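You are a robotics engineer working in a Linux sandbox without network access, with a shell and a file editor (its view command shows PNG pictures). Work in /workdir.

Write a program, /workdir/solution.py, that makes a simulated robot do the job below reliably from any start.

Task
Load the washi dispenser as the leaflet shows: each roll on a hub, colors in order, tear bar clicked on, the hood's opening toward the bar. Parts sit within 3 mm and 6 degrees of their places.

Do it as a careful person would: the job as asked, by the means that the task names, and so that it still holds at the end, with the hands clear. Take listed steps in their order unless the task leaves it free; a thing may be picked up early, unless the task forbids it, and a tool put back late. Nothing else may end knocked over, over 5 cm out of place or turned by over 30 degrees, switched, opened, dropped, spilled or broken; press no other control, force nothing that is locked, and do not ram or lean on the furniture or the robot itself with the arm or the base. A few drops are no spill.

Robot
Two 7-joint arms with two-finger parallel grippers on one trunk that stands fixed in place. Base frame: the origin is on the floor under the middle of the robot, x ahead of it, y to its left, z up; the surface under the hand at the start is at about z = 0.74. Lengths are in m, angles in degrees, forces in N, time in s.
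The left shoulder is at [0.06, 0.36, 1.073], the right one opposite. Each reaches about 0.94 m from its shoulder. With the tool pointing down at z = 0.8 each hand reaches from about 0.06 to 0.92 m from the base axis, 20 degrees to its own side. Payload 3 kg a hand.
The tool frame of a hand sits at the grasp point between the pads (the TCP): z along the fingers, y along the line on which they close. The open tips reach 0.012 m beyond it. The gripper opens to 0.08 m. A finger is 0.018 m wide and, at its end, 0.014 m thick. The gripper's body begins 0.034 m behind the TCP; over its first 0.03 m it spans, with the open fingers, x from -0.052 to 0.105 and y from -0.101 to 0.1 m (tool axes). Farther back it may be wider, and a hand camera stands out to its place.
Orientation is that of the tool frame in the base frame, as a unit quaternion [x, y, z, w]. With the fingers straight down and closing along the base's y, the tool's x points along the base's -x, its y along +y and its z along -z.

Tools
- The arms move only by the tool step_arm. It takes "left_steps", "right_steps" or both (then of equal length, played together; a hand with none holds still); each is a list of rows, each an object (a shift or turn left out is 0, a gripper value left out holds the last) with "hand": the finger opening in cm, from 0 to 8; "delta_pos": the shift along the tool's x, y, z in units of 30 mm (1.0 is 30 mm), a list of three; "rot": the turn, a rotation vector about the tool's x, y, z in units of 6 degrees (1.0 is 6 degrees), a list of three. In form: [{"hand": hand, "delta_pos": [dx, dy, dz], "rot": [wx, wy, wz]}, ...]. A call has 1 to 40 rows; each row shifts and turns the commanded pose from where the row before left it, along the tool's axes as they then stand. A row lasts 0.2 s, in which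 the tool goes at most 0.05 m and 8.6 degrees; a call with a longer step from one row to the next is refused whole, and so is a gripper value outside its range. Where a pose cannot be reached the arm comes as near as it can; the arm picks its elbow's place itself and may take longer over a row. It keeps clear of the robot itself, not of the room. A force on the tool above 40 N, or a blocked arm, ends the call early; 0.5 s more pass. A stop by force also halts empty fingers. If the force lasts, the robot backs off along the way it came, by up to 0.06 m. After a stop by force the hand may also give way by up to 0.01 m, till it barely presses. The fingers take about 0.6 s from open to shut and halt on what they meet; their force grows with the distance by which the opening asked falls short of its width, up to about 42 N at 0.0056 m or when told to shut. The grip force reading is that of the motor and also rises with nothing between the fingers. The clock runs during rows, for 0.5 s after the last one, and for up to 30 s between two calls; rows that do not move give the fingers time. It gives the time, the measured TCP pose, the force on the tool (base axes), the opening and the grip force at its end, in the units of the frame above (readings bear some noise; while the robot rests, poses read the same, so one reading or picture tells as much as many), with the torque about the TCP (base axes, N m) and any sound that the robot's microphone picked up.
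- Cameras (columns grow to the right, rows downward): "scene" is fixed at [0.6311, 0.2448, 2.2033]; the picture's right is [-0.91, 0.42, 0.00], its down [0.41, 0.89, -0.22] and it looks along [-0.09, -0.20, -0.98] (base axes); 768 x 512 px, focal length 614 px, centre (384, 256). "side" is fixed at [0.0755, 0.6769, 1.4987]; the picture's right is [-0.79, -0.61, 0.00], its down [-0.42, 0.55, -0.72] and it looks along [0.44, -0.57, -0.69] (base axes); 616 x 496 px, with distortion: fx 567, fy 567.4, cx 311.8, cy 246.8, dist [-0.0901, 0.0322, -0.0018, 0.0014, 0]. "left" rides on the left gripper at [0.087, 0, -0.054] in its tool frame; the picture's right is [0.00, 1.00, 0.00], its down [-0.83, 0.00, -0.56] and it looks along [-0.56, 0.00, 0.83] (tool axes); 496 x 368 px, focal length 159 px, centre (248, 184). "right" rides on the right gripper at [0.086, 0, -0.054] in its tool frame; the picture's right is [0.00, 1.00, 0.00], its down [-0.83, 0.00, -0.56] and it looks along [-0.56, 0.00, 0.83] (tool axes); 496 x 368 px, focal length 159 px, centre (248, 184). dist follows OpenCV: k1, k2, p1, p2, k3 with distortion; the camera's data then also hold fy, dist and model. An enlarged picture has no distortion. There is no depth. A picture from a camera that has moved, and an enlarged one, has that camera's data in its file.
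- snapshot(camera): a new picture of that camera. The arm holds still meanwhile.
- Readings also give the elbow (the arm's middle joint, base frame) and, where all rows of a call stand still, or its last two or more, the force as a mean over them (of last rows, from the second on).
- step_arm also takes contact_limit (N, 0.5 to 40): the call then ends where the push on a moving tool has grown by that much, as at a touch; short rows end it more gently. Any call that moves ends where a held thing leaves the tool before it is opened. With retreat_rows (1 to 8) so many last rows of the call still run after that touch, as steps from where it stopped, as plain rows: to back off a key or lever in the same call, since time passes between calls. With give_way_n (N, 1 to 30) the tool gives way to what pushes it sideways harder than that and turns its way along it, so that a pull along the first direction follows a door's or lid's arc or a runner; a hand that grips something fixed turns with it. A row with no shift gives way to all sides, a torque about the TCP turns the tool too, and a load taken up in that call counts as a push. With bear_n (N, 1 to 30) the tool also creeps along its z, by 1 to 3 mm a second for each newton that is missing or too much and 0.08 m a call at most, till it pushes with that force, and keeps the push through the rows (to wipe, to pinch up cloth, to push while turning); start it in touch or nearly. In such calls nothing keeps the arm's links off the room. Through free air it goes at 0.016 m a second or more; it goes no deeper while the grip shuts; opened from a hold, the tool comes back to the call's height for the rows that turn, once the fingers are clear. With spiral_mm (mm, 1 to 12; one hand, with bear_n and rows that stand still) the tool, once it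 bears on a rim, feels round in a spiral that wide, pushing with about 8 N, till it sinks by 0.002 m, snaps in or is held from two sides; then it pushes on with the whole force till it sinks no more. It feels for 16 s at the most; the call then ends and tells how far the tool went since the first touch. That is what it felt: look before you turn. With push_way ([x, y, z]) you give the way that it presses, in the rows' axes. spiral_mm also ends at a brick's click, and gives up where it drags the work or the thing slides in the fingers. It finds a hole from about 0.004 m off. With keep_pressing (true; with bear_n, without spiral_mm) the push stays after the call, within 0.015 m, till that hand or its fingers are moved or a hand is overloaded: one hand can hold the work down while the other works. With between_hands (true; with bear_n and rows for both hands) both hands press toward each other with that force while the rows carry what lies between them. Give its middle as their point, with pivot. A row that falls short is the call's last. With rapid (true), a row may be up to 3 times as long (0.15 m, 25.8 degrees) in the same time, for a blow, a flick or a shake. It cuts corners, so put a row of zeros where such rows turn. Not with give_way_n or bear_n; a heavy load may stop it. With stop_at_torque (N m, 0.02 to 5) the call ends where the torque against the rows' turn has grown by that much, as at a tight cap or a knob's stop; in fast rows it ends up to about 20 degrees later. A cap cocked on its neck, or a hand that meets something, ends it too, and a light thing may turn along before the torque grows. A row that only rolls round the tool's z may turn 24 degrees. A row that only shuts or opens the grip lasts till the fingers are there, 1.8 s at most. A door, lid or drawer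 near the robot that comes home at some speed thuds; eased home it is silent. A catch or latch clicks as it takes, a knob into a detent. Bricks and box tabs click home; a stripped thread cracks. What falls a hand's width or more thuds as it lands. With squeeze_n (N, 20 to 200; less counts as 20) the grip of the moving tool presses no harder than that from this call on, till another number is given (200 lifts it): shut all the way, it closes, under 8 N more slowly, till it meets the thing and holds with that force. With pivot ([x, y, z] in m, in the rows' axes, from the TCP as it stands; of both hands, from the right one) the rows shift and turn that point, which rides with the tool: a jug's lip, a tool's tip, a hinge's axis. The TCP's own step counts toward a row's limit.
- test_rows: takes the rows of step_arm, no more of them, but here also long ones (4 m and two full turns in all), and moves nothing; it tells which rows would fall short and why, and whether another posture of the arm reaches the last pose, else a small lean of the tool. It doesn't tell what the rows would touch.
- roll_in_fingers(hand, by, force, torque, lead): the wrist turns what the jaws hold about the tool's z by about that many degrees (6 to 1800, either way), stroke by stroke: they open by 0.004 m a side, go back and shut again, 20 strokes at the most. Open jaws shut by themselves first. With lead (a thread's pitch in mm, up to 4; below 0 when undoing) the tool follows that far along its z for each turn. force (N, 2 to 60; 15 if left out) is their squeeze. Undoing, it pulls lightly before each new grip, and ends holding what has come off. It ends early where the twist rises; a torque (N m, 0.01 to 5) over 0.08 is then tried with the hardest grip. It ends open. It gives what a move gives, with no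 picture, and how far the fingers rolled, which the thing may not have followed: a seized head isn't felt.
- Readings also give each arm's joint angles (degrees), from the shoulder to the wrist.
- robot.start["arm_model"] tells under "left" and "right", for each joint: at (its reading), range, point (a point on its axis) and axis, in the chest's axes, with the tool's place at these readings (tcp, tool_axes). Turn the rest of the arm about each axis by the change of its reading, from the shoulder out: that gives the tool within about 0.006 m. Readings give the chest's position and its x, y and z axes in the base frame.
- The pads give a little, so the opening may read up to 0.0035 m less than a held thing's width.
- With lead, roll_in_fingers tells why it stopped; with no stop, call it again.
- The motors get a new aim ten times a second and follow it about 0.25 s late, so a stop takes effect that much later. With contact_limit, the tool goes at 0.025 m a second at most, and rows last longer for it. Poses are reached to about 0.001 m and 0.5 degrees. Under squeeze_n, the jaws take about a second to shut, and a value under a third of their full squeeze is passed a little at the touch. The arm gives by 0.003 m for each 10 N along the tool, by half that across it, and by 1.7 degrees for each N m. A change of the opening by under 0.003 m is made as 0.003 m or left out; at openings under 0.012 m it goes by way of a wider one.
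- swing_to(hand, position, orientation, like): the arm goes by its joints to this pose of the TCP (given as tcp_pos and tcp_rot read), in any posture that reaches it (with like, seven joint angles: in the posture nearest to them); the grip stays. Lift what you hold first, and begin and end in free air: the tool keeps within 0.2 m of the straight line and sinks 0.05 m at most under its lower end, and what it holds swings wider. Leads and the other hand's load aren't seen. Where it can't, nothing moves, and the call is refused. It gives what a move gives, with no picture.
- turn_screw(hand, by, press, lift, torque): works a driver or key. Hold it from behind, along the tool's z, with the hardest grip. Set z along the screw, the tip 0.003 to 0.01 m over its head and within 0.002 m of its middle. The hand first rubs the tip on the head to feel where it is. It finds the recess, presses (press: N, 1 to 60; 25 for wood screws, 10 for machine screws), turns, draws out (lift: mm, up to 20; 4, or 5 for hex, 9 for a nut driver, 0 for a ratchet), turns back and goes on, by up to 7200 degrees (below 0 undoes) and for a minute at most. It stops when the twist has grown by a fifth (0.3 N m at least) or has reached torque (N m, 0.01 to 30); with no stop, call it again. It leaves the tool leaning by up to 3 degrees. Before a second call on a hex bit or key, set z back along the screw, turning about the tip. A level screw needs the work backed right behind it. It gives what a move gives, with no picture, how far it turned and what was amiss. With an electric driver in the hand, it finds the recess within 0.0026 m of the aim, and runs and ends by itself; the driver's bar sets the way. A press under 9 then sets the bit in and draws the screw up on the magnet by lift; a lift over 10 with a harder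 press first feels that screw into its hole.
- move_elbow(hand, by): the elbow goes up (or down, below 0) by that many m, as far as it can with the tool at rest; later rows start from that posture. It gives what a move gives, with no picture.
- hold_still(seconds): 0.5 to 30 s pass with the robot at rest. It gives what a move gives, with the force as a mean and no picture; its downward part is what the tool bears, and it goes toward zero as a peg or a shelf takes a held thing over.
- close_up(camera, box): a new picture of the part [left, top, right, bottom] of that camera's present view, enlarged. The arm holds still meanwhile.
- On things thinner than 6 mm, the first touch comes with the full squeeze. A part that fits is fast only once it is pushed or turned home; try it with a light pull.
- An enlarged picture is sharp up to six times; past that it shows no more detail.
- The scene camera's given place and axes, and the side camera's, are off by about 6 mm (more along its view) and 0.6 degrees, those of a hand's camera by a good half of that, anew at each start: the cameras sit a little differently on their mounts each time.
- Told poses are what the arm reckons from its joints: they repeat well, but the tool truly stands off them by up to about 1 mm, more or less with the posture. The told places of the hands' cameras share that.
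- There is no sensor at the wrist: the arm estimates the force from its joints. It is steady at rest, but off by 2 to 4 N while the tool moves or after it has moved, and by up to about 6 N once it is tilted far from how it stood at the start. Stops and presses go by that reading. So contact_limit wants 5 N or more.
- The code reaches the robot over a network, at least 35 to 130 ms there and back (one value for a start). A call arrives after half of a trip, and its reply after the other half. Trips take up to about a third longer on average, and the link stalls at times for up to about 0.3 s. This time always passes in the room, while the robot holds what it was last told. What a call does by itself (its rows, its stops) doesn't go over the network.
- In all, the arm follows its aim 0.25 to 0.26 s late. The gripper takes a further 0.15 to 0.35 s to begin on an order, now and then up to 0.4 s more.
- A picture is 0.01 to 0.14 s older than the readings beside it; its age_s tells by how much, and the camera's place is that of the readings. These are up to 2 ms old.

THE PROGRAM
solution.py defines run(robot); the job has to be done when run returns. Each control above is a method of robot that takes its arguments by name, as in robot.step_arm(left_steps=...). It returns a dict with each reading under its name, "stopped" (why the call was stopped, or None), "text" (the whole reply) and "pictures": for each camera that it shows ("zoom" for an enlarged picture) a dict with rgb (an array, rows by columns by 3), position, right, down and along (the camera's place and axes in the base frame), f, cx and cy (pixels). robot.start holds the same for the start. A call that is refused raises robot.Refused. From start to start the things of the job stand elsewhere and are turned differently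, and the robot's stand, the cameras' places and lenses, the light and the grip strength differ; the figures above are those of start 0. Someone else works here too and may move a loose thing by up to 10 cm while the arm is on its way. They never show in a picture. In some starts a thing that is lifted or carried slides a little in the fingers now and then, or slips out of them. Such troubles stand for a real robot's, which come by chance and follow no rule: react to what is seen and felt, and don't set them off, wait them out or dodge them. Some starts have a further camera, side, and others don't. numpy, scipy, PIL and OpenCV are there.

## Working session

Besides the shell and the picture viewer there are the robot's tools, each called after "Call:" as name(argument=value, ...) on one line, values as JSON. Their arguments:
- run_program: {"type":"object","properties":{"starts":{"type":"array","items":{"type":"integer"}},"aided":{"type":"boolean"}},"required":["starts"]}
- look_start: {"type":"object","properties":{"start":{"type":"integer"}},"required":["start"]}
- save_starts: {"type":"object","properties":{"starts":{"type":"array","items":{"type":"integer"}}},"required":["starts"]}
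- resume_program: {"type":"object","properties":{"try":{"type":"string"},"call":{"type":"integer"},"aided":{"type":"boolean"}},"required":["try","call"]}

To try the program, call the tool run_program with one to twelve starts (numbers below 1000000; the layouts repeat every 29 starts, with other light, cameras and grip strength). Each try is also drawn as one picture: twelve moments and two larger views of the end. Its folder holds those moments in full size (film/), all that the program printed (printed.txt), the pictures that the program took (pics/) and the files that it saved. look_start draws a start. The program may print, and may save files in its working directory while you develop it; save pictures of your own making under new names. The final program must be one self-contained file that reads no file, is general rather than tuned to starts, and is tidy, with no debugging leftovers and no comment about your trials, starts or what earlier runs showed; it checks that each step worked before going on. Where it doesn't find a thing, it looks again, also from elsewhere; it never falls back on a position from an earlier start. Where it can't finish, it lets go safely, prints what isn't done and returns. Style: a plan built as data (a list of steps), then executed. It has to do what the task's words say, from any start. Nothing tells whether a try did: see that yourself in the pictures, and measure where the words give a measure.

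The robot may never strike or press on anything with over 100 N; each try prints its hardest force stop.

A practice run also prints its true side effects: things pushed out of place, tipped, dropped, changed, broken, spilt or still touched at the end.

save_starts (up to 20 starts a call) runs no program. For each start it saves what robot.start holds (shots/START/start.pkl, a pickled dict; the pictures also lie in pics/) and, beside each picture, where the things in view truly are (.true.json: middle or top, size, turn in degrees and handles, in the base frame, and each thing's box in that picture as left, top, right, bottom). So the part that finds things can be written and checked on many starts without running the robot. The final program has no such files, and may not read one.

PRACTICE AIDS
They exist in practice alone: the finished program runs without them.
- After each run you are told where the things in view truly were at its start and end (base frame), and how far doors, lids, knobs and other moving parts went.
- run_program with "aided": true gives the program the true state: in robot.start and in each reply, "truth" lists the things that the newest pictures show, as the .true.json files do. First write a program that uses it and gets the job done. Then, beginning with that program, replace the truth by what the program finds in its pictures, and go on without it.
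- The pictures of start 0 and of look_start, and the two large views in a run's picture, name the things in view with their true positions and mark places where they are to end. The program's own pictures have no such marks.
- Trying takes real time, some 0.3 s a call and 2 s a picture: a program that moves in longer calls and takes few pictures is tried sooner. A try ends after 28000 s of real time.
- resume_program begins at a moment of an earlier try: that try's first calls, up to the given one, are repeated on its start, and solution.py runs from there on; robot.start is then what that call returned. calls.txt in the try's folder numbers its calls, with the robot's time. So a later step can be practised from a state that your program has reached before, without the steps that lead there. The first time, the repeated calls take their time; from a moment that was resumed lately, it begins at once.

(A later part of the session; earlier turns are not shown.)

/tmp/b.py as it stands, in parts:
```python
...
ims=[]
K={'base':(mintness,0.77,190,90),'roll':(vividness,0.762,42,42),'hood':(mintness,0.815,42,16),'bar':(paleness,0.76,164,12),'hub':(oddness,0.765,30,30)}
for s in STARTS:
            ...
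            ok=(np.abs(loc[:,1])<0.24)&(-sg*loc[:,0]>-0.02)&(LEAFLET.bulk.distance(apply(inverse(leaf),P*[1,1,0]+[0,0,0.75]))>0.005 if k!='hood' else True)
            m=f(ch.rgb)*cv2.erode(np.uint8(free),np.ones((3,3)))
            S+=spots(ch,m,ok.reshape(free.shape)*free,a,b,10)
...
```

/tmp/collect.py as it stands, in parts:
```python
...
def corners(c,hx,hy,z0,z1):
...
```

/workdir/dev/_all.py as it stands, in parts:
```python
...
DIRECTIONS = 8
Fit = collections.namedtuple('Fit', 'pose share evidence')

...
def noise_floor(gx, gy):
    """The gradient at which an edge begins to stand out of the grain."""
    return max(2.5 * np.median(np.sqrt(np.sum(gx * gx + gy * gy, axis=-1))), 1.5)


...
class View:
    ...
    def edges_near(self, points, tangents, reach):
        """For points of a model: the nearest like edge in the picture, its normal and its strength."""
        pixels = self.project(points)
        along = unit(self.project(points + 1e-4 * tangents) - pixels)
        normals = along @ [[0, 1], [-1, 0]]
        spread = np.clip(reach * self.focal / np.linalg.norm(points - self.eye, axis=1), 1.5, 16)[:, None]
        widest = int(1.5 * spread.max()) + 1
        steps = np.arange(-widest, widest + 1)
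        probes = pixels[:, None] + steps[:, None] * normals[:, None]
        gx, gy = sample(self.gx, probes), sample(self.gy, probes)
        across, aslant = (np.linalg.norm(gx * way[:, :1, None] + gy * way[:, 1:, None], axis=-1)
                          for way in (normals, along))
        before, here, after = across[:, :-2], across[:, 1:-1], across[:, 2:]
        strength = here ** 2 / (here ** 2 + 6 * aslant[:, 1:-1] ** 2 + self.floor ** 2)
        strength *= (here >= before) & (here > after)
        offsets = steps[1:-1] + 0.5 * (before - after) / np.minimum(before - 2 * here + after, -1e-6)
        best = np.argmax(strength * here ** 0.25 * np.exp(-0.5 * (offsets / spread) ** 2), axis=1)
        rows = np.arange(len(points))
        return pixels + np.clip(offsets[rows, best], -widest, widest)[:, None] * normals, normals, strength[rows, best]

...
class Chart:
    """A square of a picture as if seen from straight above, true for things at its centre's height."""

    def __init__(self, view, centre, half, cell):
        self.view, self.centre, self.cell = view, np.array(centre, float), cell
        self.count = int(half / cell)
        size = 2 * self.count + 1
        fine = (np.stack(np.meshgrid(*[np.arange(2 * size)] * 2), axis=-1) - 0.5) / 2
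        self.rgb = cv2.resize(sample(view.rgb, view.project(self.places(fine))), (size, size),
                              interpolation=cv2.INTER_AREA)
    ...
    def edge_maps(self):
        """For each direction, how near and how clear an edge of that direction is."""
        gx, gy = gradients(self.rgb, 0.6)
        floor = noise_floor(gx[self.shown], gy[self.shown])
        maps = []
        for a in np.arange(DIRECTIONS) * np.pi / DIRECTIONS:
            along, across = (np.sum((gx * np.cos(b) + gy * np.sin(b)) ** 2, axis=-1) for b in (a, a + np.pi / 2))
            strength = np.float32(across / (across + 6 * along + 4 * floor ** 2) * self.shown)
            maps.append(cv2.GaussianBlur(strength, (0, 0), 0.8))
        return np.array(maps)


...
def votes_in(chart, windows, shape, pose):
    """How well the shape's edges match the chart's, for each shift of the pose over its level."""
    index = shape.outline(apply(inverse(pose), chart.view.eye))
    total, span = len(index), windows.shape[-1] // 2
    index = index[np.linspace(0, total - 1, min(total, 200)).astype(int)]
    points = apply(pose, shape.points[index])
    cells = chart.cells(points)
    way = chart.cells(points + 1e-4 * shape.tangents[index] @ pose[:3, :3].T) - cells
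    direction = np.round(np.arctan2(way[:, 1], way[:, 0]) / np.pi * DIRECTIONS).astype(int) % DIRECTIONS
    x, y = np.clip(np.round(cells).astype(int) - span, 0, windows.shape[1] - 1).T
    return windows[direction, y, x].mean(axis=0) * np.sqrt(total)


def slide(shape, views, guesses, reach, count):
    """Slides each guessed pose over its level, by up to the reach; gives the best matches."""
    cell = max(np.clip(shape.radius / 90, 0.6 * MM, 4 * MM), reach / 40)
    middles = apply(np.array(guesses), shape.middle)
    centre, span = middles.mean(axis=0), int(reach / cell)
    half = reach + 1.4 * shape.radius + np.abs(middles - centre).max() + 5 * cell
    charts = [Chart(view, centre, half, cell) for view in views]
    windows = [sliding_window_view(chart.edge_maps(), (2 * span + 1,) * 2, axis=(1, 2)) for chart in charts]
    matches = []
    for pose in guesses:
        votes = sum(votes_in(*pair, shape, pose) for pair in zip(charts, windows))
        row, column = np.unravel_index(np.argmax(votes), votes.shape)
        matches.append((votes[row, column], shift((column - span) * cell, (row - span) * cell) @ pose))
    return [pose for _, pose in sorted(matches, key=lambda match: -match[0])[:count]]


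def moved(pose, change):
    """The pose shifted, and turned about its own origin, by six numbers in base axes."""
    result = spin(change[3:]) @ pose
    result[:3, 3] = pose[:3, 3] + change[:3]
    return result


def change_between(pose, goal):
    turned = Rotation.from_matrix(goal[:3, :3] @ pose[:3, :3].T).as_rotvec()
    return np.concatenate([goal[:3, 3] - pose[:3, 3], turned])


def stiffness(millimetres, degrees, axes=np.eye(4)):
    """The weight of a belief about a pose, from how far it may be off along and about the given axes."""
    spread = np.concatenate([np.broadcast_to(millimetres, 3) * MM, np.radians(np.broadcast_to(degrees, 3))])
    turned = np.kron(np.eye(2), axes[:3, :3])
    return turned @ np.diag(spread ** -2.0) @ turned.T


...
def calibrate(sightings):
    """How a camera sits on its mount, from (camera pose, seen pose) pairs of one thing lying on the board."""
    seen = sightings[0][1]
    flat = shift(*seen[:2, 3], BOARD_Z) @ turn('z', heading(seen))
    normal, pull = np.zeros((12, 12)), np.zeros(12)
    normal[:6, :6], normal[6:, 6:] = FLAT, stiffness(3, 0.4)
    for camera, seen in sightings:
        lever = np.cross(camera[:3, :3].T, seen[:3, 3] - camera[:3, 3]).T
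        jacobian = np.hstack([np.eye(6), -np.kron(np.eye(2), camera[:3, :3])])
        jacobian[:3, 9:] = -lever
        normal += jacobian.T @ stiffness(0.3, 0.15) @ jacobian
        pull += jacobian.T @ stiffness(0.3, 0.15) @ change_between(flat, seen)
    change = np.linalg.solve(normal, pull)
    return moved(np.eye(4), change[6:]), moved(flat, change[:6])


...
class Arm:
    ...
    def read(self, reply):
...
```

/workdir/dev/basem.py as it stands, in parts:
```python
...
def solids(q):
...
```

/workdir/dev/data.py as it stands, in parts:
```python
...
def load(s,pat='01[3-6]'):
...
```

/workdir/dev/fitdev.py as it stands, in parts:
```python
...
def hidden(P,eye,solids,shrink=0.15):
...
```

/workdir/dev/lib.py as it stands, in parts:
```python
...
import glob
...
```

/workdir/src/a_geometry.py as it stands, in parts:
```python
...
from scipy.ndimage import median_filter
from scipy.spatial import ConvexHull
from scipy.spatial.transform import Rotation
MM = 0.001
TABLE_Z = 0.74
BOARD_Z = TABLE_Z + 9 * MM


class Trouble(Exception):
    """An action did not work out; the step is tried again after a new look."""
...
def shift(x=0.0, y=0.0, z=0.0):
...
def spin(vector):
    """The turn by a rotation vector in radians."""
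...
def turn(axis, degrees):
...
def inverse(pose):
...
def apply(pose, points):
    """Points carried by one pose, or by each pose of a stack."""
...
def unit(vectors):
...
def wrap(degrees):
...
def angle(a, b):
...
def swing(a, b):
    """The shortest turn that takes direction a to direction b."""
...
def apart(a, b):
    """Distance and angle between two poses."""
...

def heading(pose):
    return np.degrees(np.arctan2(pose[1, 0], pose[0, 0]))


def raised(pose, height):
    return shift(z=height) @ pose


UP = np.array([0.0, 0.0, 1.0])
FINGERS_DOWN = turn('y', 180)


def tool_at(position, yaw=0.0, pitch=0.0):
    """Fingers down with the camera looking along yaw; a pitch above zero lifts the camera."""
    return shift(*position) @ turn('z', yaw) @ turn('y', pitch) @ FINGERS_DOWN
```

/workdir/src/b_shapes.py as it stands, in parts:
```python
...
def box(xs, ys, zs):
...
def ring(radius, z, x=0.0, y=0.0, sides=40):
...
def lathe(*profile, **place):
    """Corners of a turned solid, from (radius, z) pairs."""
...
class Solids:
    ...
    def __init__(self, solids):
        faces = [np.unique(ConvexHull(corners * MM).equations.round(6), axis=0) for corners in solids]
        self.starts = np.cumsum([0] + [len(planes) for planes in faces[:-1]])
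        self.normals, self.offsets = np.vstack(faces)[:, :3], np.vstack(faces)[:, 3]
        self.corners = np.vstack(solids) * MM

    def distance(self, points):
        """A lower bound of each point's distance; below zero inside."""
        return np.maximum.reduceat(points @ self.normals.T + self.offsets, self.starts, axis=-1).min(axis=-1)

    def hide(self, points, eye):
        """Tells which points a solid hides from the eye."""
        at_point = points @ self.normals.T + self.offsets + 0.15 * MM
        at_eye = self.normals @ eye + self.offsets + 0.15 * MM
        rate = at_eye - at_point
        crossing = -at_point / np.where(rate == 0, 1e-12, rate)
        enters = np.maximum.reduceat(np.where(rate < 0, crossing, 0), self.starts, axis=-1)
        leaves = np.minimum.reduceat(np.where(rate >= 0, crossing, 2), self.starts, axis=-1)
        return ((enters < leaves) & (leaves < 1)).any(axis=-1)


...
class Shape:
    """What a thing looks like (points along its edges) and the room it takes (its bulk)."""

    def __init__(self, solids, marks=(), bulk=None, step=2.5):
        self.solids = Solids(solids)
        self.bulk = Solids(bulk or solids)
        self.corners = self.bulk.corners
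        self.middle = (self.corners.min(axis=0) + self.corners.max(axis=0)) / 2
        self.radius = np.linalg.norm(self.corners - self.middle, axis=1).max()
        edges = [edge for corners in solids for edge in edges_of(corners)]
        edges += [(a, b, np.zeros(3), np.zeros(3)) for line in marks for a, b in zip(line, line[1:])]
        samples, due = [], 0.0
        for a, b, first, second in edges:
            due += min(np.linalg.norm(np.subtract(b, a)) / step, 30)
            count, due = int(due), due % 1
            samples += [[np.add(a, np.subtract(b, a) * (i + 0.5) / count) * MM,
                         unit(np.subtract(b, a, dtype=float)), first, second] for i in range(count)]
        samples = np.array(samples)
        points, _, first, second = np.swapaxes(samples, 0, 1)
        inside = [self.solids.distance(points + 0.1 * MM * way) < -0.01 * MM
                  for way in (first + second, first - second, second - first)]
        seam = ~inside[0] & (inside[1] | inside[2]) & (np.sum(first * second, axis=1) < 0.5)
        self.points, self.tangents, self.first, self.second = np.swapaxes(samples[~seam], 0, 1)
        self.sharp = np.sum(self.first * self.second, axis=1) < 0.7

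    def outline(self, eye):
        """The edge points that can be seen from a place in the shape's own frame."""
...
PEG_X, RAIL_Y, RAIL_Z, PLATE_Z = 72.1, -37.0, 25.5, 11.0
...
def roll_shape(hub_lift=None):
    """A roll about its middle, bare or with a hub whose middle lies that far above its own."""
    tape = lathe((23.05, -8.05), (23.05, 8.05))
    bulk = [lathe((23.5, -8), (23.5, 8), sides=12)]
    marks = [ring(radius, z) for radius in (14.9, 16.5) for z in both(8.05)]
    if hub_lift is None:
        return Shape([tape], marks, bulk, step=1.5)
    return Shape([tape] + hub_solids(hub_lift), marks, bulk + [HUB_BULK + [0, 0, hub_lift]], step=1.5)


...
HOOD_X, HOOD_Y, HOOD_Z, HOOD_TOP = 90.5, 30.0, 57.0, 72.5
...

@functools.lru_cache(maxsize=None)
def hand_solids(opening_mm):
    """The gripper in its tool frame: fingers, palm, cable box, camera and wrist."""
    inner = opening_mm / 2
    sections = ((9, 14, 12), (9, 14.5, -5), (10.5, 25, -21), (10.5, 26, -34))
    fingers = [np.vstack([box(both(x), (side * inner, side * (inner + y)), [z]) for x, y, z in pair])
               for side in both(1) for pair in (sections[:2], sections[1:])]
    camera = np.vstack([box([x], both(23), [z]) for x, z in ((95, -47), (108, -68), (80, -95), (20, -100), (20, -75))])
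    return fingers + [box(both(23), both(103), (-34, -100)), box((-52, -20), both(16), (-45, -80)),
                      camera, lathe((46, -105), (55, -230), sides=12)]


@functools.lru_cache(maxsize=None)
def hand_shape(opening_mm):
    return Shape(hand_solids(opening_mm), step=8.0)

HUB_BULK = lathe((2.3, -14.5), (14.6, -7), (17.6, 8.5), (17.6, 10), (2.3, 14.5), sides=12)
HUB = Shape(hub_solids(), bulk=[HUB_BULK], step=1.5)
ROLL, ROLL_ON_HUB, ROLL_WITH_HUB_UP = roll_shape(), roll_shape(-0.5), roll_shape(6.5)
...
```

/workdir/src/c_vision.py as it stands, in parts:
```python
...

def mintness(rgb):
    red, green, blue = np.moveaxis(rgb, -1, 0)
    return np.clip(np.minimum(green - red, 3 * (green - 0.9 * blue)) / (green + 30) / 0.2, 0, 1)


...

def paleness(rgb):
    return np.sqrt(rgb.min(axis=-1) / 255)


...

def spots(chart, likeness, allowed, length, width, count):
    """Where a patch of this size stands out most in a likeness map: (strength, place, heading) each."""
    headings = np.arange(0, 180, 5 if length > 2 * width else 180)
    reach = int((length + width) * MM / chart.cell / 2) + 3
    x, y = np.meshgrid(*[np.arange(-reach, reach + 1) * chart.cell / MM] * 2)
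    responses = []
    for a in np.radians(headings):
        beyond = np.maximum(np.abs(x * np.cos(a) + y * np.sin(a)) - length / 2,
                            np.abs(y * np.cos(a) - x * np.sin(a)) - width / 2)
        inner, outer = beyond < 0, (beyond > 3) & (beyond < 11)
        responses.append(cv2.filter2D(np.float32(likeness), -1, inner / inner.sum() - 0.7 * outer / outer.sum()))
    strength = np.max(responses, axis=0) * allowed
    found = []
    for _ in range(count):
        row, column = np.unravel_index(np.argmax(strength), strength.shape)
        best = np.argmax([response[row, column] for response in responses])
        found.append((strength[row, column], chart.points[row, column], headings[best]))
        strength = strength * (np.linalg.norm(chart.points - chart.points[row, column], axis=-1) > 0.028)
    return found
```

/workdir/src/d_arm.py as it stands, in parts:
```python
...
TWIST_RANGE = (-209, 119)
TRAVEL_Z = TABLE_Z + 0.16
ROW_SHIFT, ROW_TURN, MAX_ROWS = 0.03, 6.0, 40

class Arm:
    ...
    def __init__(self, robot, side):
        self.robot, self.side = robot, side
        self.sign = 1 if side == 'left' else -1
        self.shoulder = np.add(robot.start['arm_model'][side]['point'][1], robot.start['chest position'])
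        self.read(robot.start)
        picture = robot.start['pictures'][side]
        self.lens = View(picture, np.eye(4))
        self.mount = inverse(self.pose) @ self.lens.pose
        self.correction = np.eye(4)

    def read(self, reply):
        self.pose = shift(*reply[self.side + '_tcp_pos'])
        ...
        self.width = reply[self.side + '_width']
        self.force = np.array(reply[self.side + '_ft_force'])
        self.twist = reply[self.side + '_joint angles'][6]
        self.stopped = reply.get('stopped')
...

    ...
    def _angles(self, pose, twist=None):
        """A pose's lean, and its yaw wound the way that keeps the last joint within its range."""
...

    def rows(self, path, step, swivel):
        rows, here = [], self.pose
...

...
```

View /tmp/s.png

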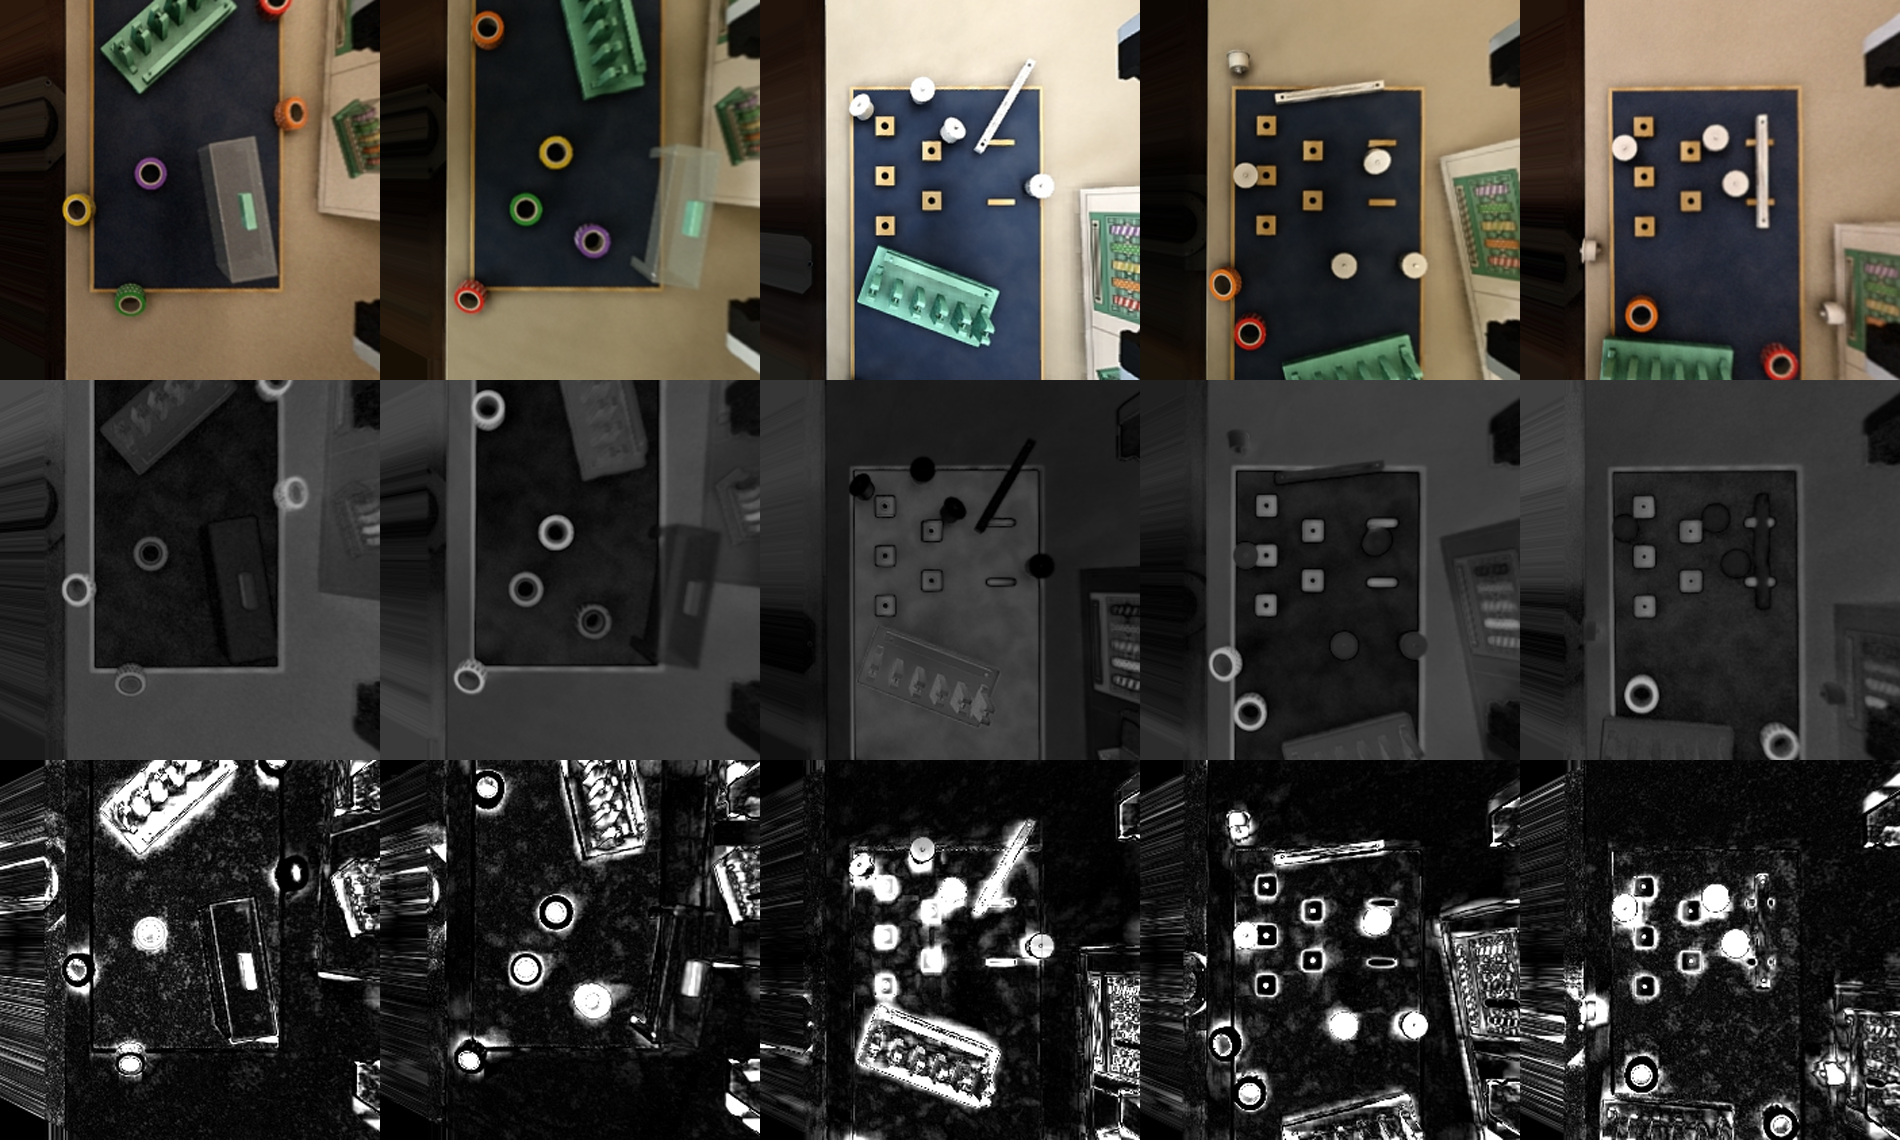

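```bash
cd /workdir && python - <<'E'
s=open('src/c_vision.py').read()
i=s.index('def mintness('); j=s.index('def spots(')
s=s[:i]+'''def balanced(chart):
    """The chart's colours with the table, the bright part of it, made white."""
    colours = chart.rgb[chart.shown]
    light = colours.sum(axis=1)
    return chart.rgb / np.median(colours[light > np.percentile(light, 60)], axis=0)


def ramp(values, low, high):
    return np.clip((values - low) / (high - low), 0, 1)


def mintness(rgb):
    red, green, blue = np.moveaxis(rgb, -1, 0)
    return ramp((green - red) / (green + 0.2), 0.05, 0.2) * ramp(green / (blue + 0.05), 0.7, 0.85)


def vividness(rgb):
    return cv2.dilate(ramp(np.ptp(rgb, axis=-1), 0.38, 0.6), np.ones((5, 5)))


def whiteness(rgb):
    red, _, blue = np.moveaxis(rgb, -1, 0)
    return ramp(rgb.min(axis=-1), 0.4, 0.8) * (0.4 + 0.6 * ramp(blue - 0.5 * red, 0.5, 0.7))


def oddness(rgb):
    """How much a spot that isn't wood differs from what lies around it, both ways."""
    gaps = [np.linalg.norm(rgb - median_filter(rgb, size), axis=-1) for size in ((55, 1, 1), (1, 55, 1))]
    return ramp(np.minimum(*gaps), 0.04, 0.25) * ramp(rgb[..., 2] / (rgb[..., 0] + 0.01), 0.75, 0.9)


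'''+s[j:]
open('src/c_vision.py','w').write(s)
E
sed -i 's/m=f(ch.rgb)/m=f(balanced(ch))/; s/paleness/whiteness/; s/0.762,42,42/0.762,50,50/' /tmp/b.py; python /tmp/b.py
```

```text
2 | base 1/1 w0 d2 | roll 5/5 w1 d4 | hood 1/1 w0 d2 | bar 1/1 w0 d3 | hub 5/5 w1 d6
3 | base 1/1 w0 d2 | roll 5/5 w0 d4 | hood 1/1 w0 d1 | bar 1/1 w0 d4 | hub 5/5 w1 d7
4 | base 1/1 w0 d5 | roll 5/5 w0 d3 | hood 1/1 w1 d5 | bar 1/1 w0 d2 | hub 5/5 w0 d7
7 | base 1/1 w0 d7 | roll 5/5 w0 d3 | hood 1/1 w0 d5 | bar 1/1 w0 d2 | hub 5/5 w0 d6
9 | base 1/1 w0 d8 | roll 5/5 w0 d4 | hood 1/1 w0 d1 | bar 1/1 w0 d5 | hub 5/5 w0 d6
12 | base 1/1 w0 d4 | roll 5/5 w0 d3 | hood 1/1 w0 d1 | bar 1/1 w0 d3 | hub 5/5 w0 d13
15 | base 1/1 w0 d5 | roll 5/5 w1 d3 | hood 1/1 w0 d1 | bar 1/1 w0 d1 | hub 5/5 w0 d8
17 | base 1/1 w0 d7 | roll 5/5 w0 d4 | hood 1/1 w0 d1 | bar 1/1 w0 d1 | hub 5/5 w0 d8
19 | base 1/1 w0 d5 | roll 5/5 w0 d9 | hood 1/1 w0 d6 | bar 1/1 w0 d3 | hub 5/5 w1 d11
21 | base 1/1 w0 d6 | roll 5/5 w0 d2 | hood 1/1 w0 d4 | bar 1/1 w0 d2 | hub 5/5 w0 d7
22 | base 1/1 w0 d5 | roll 5/5 w0 d1 | hood 1/1 w2 d1 | bar 1/1 w0 d3 | hub 5/5 w0 d9
23 | base 1/1 w0 d7 | roll 5/5 w0 d3 | hood 1/1 w0 d3 | bar 1/1 w0 d4 | hub 5/5 w0 d6
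24 | base 1/1 w0 d1 | roll 5/5 w0 d5 | hood 1/1 w0 d0 | bar 1/1 w0 d3 | hub 5/5 w2 d9
27 | base 1/1 w0 d6 | roll 5/5 w0 d3 | hood 1/1 w0 d3 | bar 1/1 w0 d3 | hub 5/5 w0 d6
```

```bash
cd /workdir && cat > src/c_vision.py <<'E'


# ---------------------------------------------------------------- fitting shapes to pictures

DIRECTIONS, PIXEL_NOISE = 8, 2.5
Fit = collections.namedtuple('Fit', 'pose share evidence')


def gradients(image, blur):
    smooth = cv2.GaussianBlur(np.float32(image), (0, 0), blur)
    return [cv2.Sobel(smooth, cv2.CV_32F, 1 - axis, axis, scale=1 / 8) for axis in (0, 1)]


def noise_floor(gx, gy):
    """The gradient at which an edge begins to stand out of the grain."""
    return max(2.5 * np.median(np.sqrt(np.sum(gx * gx + gy * gy, axis=-1))), 1.5)


def sample(image, pixels):
    x, y = np.float32(pixels[..., 0] - 0.5), np.float32(pixels[..., 1] - 0.5)
    return cv2.remap(image, x, y, cv2.INTER_LINEAR, borderMode=cv2.BORDER_REPLICATE)


class View:
    """A picture with the pose of its camera and the (shape, pose) pairs that may stand in its way."""

    def __init__(self, picture, correction, blockers=()):
        self.rgb = np.float32(picture['rgb'][..., :3])
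        self.size = np.array(self.rgb.shape[1::-1], float)
        self.focal, self.centre = picture['f'], np.array([picture['cx'], picture['cy']])
        told = shift(*picture['position'])
        axes = np.transpose([picture['right'], picture['down'], picture['along']])
        told[:3, :3] = Rotation.from_matrix(axes).as_matrix()
        self.pose = told @ correction
        self.eye = self.pose[:3, 3]
        self.blockers = list(blockers)
        self.gx, self.gy = gradients(self.rgb, 0.8)
        self.floor = noise_floor(self.gx, self.gy)

    def project(self, points):
        local = apply(inverse(self.pose), points)
        return self.centre + self.focal * local[..., :2] / np.maximum(local[..., 2:], 1e-3)

    def sees(self, points, blockers=()):
        pixels = self.project(points)
        seen = np.all((pixels > 3) & (pixels < self.size - 3), axis=-1)
        for shape, pose in self.blockers + list(blockers):
            back = inverse(pose)
            seen &= ~shape.solids.hide(apply(back, points), apply(back, self.eye))
        return seen

    def colours(self, points):
        return sample(self.rgb, self.project(points)[None])[0]

    def edges_near(self, points, tangents, reach):
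        """For points of a model: the nearest like edge in the picture, its normal and its strength."""
        pixels = self.project(points)
        along = unit(self.project(points + 1e-4 * tangents) - pixels)
        normals = along @ [[0, 1], [-1, 0]]
        spread = np.clip(reach * self.focal / np.linalg.norm(points - self.eye, axis=1), 1.5, 16)[:, None]
        widest = int(1.5 * spread.max()) + 1
        steps = np.arange(-widest, widest + 1)
        probes = pixels[:, None] + steps[:, None] * normals[:, None]
        gx, gy = sample(self.gx, probes), sample(self.gy, probes)
        across, aslant = (np.linalg.norm(gx * way[:, :1, None] + gy * way[:, 1:, None], axis=-1)
                          for way in (np.float32(normals), np.float32(along)))
        before, here, after = across[:, :-2], across[:, 1:-1], across[:, 2:]
        strength = here ** 2 / (here ** 2 + 6 * aslant[:, 1:-1] ** 2 + self.floor ** 2)
        strength *= (here >= before) & (here > after)
        offsets = steps[1:-1] + np.clip(0.5 * (before - after) / np.minimum(before - 2 * here + after, -1e-6), -1, 1)
        best = np.argmax(strength * here ** 0.25 * np.exp(-0.5 * (offsets / spread) ** 2), axis=1)
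        rows = np.arange(len(points))
        return pixels + offsets[rows, best, None] * normals, normals, strength[rows, best]

    def match(self, points, tangents, reach):
        """For each point: the pixels it lies off its edge, their growth with its shift, and how well it agrees."""
        if len(points) == 0:
            return np.zeros(0), np.zeros((0, 3)), np.zeros(0)
        found, normals, strength = self.edges_near(points, tangents, reach)
        misfit = np.sum((self.project(points) - found) * normals, axis=1)
        local = apply(inverse(self.pose), points)
        depth = np.maximum(local[:, 2:], 1e-3)
        slope = np.column_stack([normals, -np.sum(normals * local[:, :2] / depth, axis=1)]) * self.focal / depth
        allowed = np.maximum(0.5 * reach * np.linalg.norm(slope, axis=1), 0.7)
        return misfit, slope @ self.pose[:3, :3].T, strength / (1 + (misfit / allowed) ** 2) ** 2


class Chart:
    """A square of a picture as if seen from straight above, true for things at its centre's height."""

    def __init__(self, view, centre, half, cell):
        self.view, self.centre, self.cell = view, np.array(centre, float), cell
        self.count = int(half / cell)
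        size = 2 * self.count + 1
        fine = (np.stack(np.meshgrid(*[np.arange(2 * size)] * 2), axis=-1) - 0.5) / 2
        self.rgb = cv2.resize(sample(view.rgb, view.project(self.places(fine))), (size, size),
                              interpolation=cv2.INTER_AREA)
        self.points = self.places(np.stack(np.meshgrid(*[np.arange(size)] * 2), axis=-1))
        pixels = view.project(self.points)
        self.shown = np.all((pixels > 2) & (pixels < view.size - 2), axis=-1)

    def places(self, cells):
        flat = (cells - self.count) * self.cell
        return self.centre + np.concatenate([flat, 0 * flat[..., :1]], axis=-1)

    def cells(self, points):
        eye = self.view.eye
        stretch = (self.centre[2] - eye[2]) / np.minimum(points[..., 2:] - eye[2], -1e-3)
        return (eye + (points - eye) * stretch - self.centre)[..., :2] / self.cell + self.count

    def edge_maps(self):
        """For each direction, how near and how clear an edge of that direction is."""
        gx, gy = gradients(self.rgb, 0.6)
        floor = noise_floor(gx[self.shown], gy[self.shown]) if self.shown.any() else 1
        maps = []
        for a in np.arange(DIRECTIONS) * np.pi / DIRECTIONS:
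            along, across = (np.sum((gx * np.cos(b) + gy * np.sin(b)) ** 2, axis=-1) for b in (a, a + np.pi / 2))
            strength = np.float32(across / (across + 6 * along + 4 * floor ** 2) * self.shown)
            maps.append(cv2.GaussianBlur(strength, (0, 0), 0.8))
        return np.array(maps)

    def votes(self, windows, shape, pose):
        """How well the shape's edges match the chart's, for each shift of the pose over its level."""
        index = shape.outline(apply(inverse(pose), self.view.eye))
        total, span = len(index), windows.shape[-1] // 2
        index = index[np.linspace(0, total - 1, min(total, 200)).astype(int)]
        points = apply(pose, shape.points[index])
        cells = self.cells(points)
        way = self.cells(points + 1e-4 * shape.tangents[index] @ pose[:3, :3].T) - cells
        direction = np.round(np.arctan2(way[:, 1], way[:, 0]) / np.pi * DIRECTIONS).astype(int) % DIRECTIONS
        x, y = np.clip(np.round(cells).astype(int) - span, 0, windows.shape[1] - 1).T
        return windows[direction, y, x].sum(axis=0) * np.sqrt(total) / max(len(index), 1)


def slide(shape, views, guesses, reach, count):
    """Slides each guessed pose over its level, by up to the reach; gives the best matches."""
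    cell = max(np.clip(shape.radius / 90, 0.6 * MM, 4 * MM), reach / 70)
    middles = apply(np.array(guesses), shape.middle)
    centre, span = middles.mean(axis=0), int(reach / cell)
    half = reach + 1.4 * shape.radius + np.abs(middles - centre).max() + 5 * cell
    charts = [Chart(view, centre, half, cell) for view in views]
    windows = [sliding_window_view(chart.edge_maps(), (2 * span + 1,) * 2, axis=(1, 2)) for chart in charts]
    matches = []
    for pose in guesses:
        votes = sum(chart.votes(window, shape, pose) for chart, window in zip(charts, windows))
        row, column = np.unravel_index(np.argmax(votes), votes.shape)
        matches.append((votes[row, column], shift((column - span) * cell, (row - span) * cell) @ pose))
    return [pose for _, pose in sorted(matches, key=lambda match: -match[0])[:count]]


def stiffness(millimetres, degrees, axes=np.eye(4)):
    """The weight of a belief about a pose, from how far it may be off along and about the given axes."""
    spread = np.concatenate([np.broadcast_to(millimetres, 3) * MM, np.radians(np.broadcast_to(degrees, 3))])
    turned = np.kron(np.eye(2), axes[:3, :3])
    return turned @ np.diag(spread ** -2.0) @ turned.T


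FLAT, LOOSE = stiffness((50, 50, 0.3), (0.1, 0.1, 20)), stiffness((30, 30, 5), 8)


def refine(shape, views, pose, belief, reach=2 * MM):
    """Draws a pose onto the edges in the views."""
    start, agreement = pose, []
    for width in np.concatenate([np.geomspace(reach, 0.8 * MM, 7), [0.8 * MM] * 3]):
        normal, pull, agreement = belief.copy(), belief @ change_between(pose, start), []
        for view in views:
            index = shape.outline(apply(inverse(pose), view.eye))
            index = index[view.sees(apply(pose, shape.points[index]))]
            points = apply(pose, shape.points[index])
            misfit, slope, agrees = view.match(points, shape.tangents[index] @ pose[:3, :3].T, width)
            jacobian = np.hstack([slope, np.cross(points - pose[:3, 3], slope)])
            weighted = jacobian.T * agrees / PIXEL_NOISE ** 2
            normal += weighted @ jacobian
            pull -= weighted @ misfit
            agreement.extend(agrees)
        pose = moved(pose, 1.3 * np.linalg.solve(normal, pull))
    return Fit(pose, np.sum(agreement) / max(len(agreement), 60), np.sum(np.subtract(agreement, 0.15)))


def strongest(fits):
    return max(fits, key=lambda fit: fit.evidence)


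def best_fit(shape, views, guesses, reach, belief=LOOSE, tries=4):
    """The best pose of a shape within reach of the guessed ones."""
    return strongest(refine(shape, views, pose, belief, max(2 * MM, shape.radius / 35))
                     for pose in slide(shape, views, guesses, reach, tries))


def search(shape, views, pose, millimetres, degrees, axes=None):
    """The best pose within so much of a rough one (degrees about its own or other axes): widely, then closely."""
    axes = pose if axes is None else axes
    draws = np.random.default_rng(0).uniform(-1, 1, (120, 4))
    belief, fits, around = stiffness(millimetres, np.multiply(degrees, 0.6), axes), [], pose
    for scale in (1.0, 0.4):
        middle = shift(*apply(around, shape.middle))
        turns = scale * np.radians(degrees) * draws[:, 1:] @ axes[:3, :3].T
        guesses = [raised(middle @ spin(vector) @ inverse(middle) @ around, scale * millimetres * MM * height)
                   for height, vector in zip(draws[:, 0], turns)]
        fits.append(best_fit(shape, views, [around] + guesses, (3 + scale * millimetres) * MM, belief))
        around = fits[0].pose
    fit = strongest(fits)
    if shape.turned:
        fit.pose[:3, :3] = (swing(pose[:3, 2], fit.pose[:3, 2]) @ pose)[:3, :3]
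    return fit


def calibrate(sightings):
    """How a camera sits on its mount, from (camera pose, seen pose) pairs of one thing lying on the board."""
    flat = on_board(sightings[0][1])
    normal, pull, weight = np.zeros((12, 12)), np.zeros(12), stiffness(0.3, 0.15)
    normal[:6, :6], normal[6:, 6:] = FLAT, stiffness((2.5, 2.5, 4), 0.3)
    for camera, seen in sightings:
        jacobian = np.hstack([np.eye(6), -np.kron(np.eye(2), camera[:3, :3])])
        jacobian[:3, 9:] = -np.cross(camera[:3, :3].T, seen[:3, 3] - camera[:3, 3]).T
        normal += jacobian.T @ weight @ jacobian
        pull += jacobian.T @ weight @ change_between(flat, seen)
    change = np.linalg.solve(normal, pull)
    return moved(np.eye(4), change[6:]), moved(flat, change[:6])


# ---------------------------------------------------------------- colours

def table_colour(chart):
    """The colour of the table, which is the bright part of the chart."""
    colours = chart.rgb[chart.shown]
    light = colours.sum(axis=1)
    return np.median(colours[light >= np.percentile(light, 60)], axis=0)


def ramp(values, low, high):
    return np.clip((values - low) / (high - low), 0, 1)


def mintness(rgb):
    red, green, blue = np.moveaxis(rgb, -1, 0)
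    return ramp((green - red) / (green + 0.2), 0.05, 0.2) * ramp(green / (blue + 0.05), 0.7, 0.85)


def vividness(rgb):
    return cv2.dilate(ramp(np.ptp(rgb, axis=-1), 0.38, 0.6), np.ones((5, 5)))


def whiteness(rgb):
    return ramp(rgb.min(axis=-1), 0.4, 0.8) * (0.4 + 0.6 * ramp(rgb[..., 2] - 0.5 * rgb[..., 0], 0.5, 0.7))


def oddness(rgb):
    """How much a spot that isn't wood differs from what lies around it, both ways."""
    gaps = [np.linalg.norm(rgb - median_filter(rgb, size), axis=-1) for size in ((55, 1, 1), (1, 55, 1))]
    return ramp(np.minimum(*gaps), 0.04, 0.25) * ramp(rgb[..., 2] / (rgb[..., 0] + 0.01), 0.75, 0.9)


def hue(colours):
    """The hue, in degrees, of the more vivid half of these colours."""
    vivid = np.ptp(colours, axis=1)
    red, green, blue = np.median(colours[vivid >= np.median(vivid)], axis=0)
    return np.degrees(np.arctan2(np.sqrt(3) * (green - blue), 2 * red - green - blue))


def spots(chart, likeness, allowed, length, width, count):
    """Where a patch of this size stands out most in a likeness map: (strength, pose) each."""
    headings = np.arange(0, 180, 5 if length > 2 * width else 180)
    reach = int((length + width + 24) * MM / chart.cell / 2)
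    x, y = np.meshgrid(*[np.arange(-reach, reach + 1) * chart.cell / MM] * 2)
    responses = []
    for a in np.radians(headings):
        beyond = np.maximum(np.abs(x * np.cos(a) + y * np.sin(a)) - length / 2,
                            np.abs(y * np.cos(a) - x * np.sin(a)) - width / 2)
        inner, outer = beyond < 0, (beyond > 3) & (beyond < 11)
        responses.append(cv2.filter2D(np.float32(likeness), -1, inner / inner.sum() - 0.7 * outer / outer.sum()))
    strength, found = np.max(responses, axis=0) * allowed, []
    for _ in range(count):
        cell = np.unravel_index(np.argmax(strength), strength.shape)
        best = np.argmax([response[cell] for response in responses])
        found.append((strength[cell], shift(*chart.points[cell][:2]) @ turn('z', headings[best])))
        strength = strength * (np.linalg.norm(chart.points - chart.points[cell], axis=-1) > 0.028)
    return found


def holes_show(views, pose):
    """How clearly the tear bar's two dark holes show on the face that this pose has on top."""
    z = 9 if pose[2, 2] > 0 else 0
    contrasts = []
    for view, x in itertools.product(views, both(PEG_X)):
        hole, around = (apply(pose, ring(radius, z, x, sides=8) * MM) for radius in (1, 4.6))
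        if view.sees(around).all():
            contrasts.append(1 - np.median(view.colours(hole)) / max(np.median(view.colours(around)), 1))
    return min(contrasts, default=0)


def hem_shows(view, pose, side):
    """How clearly the hood's long wall on this side shows a lower edge."""
    points = apply(pose, box(np.linspace(-68, 68, 60), [side * HOOD_Y], [0]) * MM)
    points = points[view.sees(points)]
    agrees = view.match(points, np.tile(pose[:3, 0], (len(points), 1)), 2.5 * MM)[2]
    return agrees.mean() if len(agrees) > 20 else np.nan
E
python - <<'E'
s=open('/workdir/src/a_geometry.py').read()
s=s.replace('''def heading(pose):''','''def moved(pose, change):
    """The pose shifted, and turned about its own origin, by six numbers in base axes."""
    result = spin(change[3:]) @ pose
    result[:3, 3] = pose[:3, 3] + change[:3]
    return result


def change_between(pose, goal):
    turned = Rotation.from_matrix(goal[:3, :3] @ pose[:3, :3].T).as_rotvec()
    return np.concatenate([goal[:3, 3] - pose[:3, 3], turned])


def heading(pose):''').replace('''def raised(''','''def tilt(poses):
    return angle(poses[..., :3, 2], UP)


def on_board(pose):
    return shift(*pose[:2, 3], BOARD_Z) @ turn('z', heading(pose))


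def raised(''').replace("from scipy.spatial import ConvexHull","from scipy.optimize import linear_sum_assignment\nfrom scipy.spatial import ConvexHull")
s=s.replace('''UP = np.array([0.0, 0.0, 1.0])
FINGERS''','''FINGERS''').replace("BOARD_Z = TABLE_Z + 9 * MM\n","BOARD_Z = TABLE_Z + 9 * MM\nUP = np.array([0.0, 0.0, 1.0])\n")
open('/workdir/src/a_geometry.py','w').write(s)
s=open('/workdir/src/b_shapes.py').read()
s=s.replace("bulk=None, step=2.5):\n","bulk=None, step=2.5, turned=False):\n        self.turned = turned\n").replace("bulk, step=1.5)","bulk, step=1.5, turned=True)").replace("hub_lift]], step=1.5)","hub_lift]], step=1.5, turned=True)").replace("bulk=[HUB_BULK], step=1.5)","bulk=[HUB_BULK], step=1.5, turned=True)")
i=s.index("@functools.lru_cache(maxsize=None)\ndef hand_solids"); j=s.index("HUB_BULK = ")
s=s[:i]+'''@functools.lru_cache(maxsize=None)
def hand_shape(opening_mm):
    """The gripper in its tool frame: fingers, palm, cable box, camera and wrist."""
    inner = opening_mm / 2
    sections = ((9, 14, 12), (9, 14.5, -5), (10.5, 25, -21), (10.5, 26, -34))
    fingers = [np.vstack([box(both(x), (side * inner, side * (inner + y)), [z]) for x, y, z in pair])
               for side in both(1) for pair in (sections[:2], sections[1:])]
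    palm, cable_box = box(both(23), both(103), (-34, -100)), box((-52, -20), both(16), (-45, -80))
    camera = np.vstack([box([x], both(23), [z]) for x, z in ((95, -47), (108, -68), (80, -95), (20, -100), (20, -75))])
    wrist = lathe((46, -105), (55, -230), sides=12)
    return Shape(fingers + [palm, cable_box, camera, wrist], [box([0], both(103), [-34])], step=7.0)


'''+s[j:]
s=s.replace('''        at_point = points @ self.normals.T + self.offsets + 0.15 * MM
''','''        hidden, ways, way = np.zeros(len(points), bool), unit(points - eye), self.middle - eye
        near = np.linalg.norm(np.cross(ways, way), axis=1) < self.radius
        at_point = points[near] @ self.normals.T + self.offsets + 0.15 * MM
''').replace("        return ((enters < leaves) & (leaves < 1)).any(axis=-1)","        hidden[near] = ((enters < leaves) & (leaves < 1)).any(axis=-1)\n        return hidden")
s=s.replace('''        self.corners = np.vstack(solids) * MM
''','''        self.corners = np.vstack(solids) * MM
        self.low, self.high = self.corners.min(axis=0), self.corners.max(axis=0)
        self.middle = (self.low + self.high) / 2
        self.radius = np.linalg.norm(self.corners - self.middle, axis=1).max()
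''').replace('''        self.corners = self.bulk.corners
        self.middle = (self.corners.min(axis=0) + self.corners.max(axis=0)) / 2
        self.radius = np.linalg.norm(self.corners - self.middle, axis=1).max()
''','''        self.corners, self.middle, self.radius = self.bulk.corners, self.bulk.middle, self.bulk.radius
''')
open('/workdir/src/b_shapes.py','w').write(s)

s=open('/workdir/src/d_arm.py').read()
s='\n\n'+s
s=s.replace("TRAVEL_Z = TABLE_Z + 0.16\n","")
s=s.replace('''        picture = robot.start['pictures'][side]
        self.lens = View(picture, np.eye(4))
        self.mount = inverse(self.pose) @ self.lens.pose
        self.correction = np.eye(4)
''','''        self.lens = View(robot.start['pictures'][side], np.eye(4))
        self.mount = inverse(self.pose) @ self.lens.pose
        self.correction = np.eye(4)
        self.rest = tool_at([0.35, self.sign * 0.56, TABLE_Z + 0.31])
        self.load = self.grasp = None
''').replace("        self.force = np.array(reply[self.side + '_ft_force'])\n","")
i=s.index("    def rows(")
s=s[:i]+'''    def poses_along(self, path, step, swivel):
        poses = [self.pose]
        lean, yaw = self._angles(self.pose, self.twist)
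        for goal in path:
            start = poses[-1]
            goal_lean, goal_yaw = self._angles(goal)
            distance, turned = apart(start, goal)
            if distance < 0.15 and turned < 20:
                goal_yaw = yaw + wrap(goal_yaw - yaw)
            turned = np.hypot(goal_yaw - yaw, np.degrees(np.linalg.norm(goal_lean - lean))) * 1.1
            count = int(np.ceil(max(distance / step, turned / swivel, 1)))
            poses += [shift(*(start[:3, 3] + t * (goal[:3, 3] - start[:3, 3]))) @ spin(lean + t * (goal_lean - lean))
                      @ turn('z', yaw + t * (goal_yaw - yaw)) @ FINGERS_DOWN for t in np.arange(1, count + 1) / count]
            lean, yaw = goal_lean, goal_yaw
        return np.array(poses)

    def rows(self, path, step, swivel):
        poses = self.poses_along(path, step, swivel)
        return [{'delta_pos': (change[:3, 3] / ROW_SHIFT).tolist(),
                 'rot': (Rotation.from_matrix(change[:3, :3]).as_rotvec(degrees=True) / ROW_TURN).tolist()}
                for change in inverse(poses[:-1]) @ poses[1:]]

    def can_follow(self, path):
        try:
            reply = self.robot.test_rows(**{self.side + '_steps': self.rows(path, 0.2, 30)[:MAX_ROWS]})
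        except self.robot.Refused:
            return False
        return 'every row is in reach' in reply['text']

    def send(self, rows, **options):
        for first in range(0, len(rows), MAX_ROWS):
            self.read(self.robot.step_arm(**{self.side + '_steps': rows[first:first + MAX_ROWS]}, **options))
            if self.stopped:
                break

    def move(self, *path, opening=None):
        """Goes along the path through free air, more gently with a load."""
        rows = self.rows(path, 0.03 if self.load else 0.045, 8.0)
        if opening is not None:
            rows[0]['hand'] = 100 * opening
        self.send(rows)
        distance, turned = apart(self.pose, path[-1])
        if self.stopped or distance > 0.02 or turned > 5:
            raise Trouble(f'the {self.side} arm did not get where it was sent ({self.stopped})')

    def settle(self, goal, within=0.4 * MM):
        """Closes in on a pose nearby."""
        for _ in range(3):
            distance, turned = apart(self.pose, goal)
            if distance > within or turned > 0.35:
                self.move(goal)

    def feel(self, goal, force=8.0, step=0.005):
        """Goes slowly toward the goal until it touches something; tells how far short it ended."""
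        self.send(self.rows([goal], step, 3.0), contact_limit=force)
        return apart(self.pose, goal)[0]

    def grip(self, opening, force=200):
        self.send([{'hand': 100 * opening}], squeeze_n=force)
        return self.width

    def solid(self):
        return hand_shape(round(self.width / MM)), self.pose

    def look(self, points=None, blockers=()):
        """A view from the hand camera, enlarged to show the given points."""
        size = self.lens.size
        seen = np.array([[0, 0], size])
        if points is not None:
            camera = self.pose @ self.mount @ self.correction
            seen = np.clip(self.lens.project(apply(self.lens.pose @ inverse(camera), points)), 0, size)
        half = size / 2 * np.clip(np.max(np.ptp(seen, axis=0) / size), 1 / 6, 1)
        middle = np.clip((seen.min(axis=0) + seen.max(axis=0)) / 2, half, size - half)
        reply = self.robot.close_up(camera=self.side, box=np.concatenate([middle - half, middle + half]).tolist())
        return View(reply['pictures']['zoom'], self.correction, [self.solid(), *blockers])
'''
open('/workdir/src/d_arm.py','w').write(s)
E
```

```text
(no output)
```

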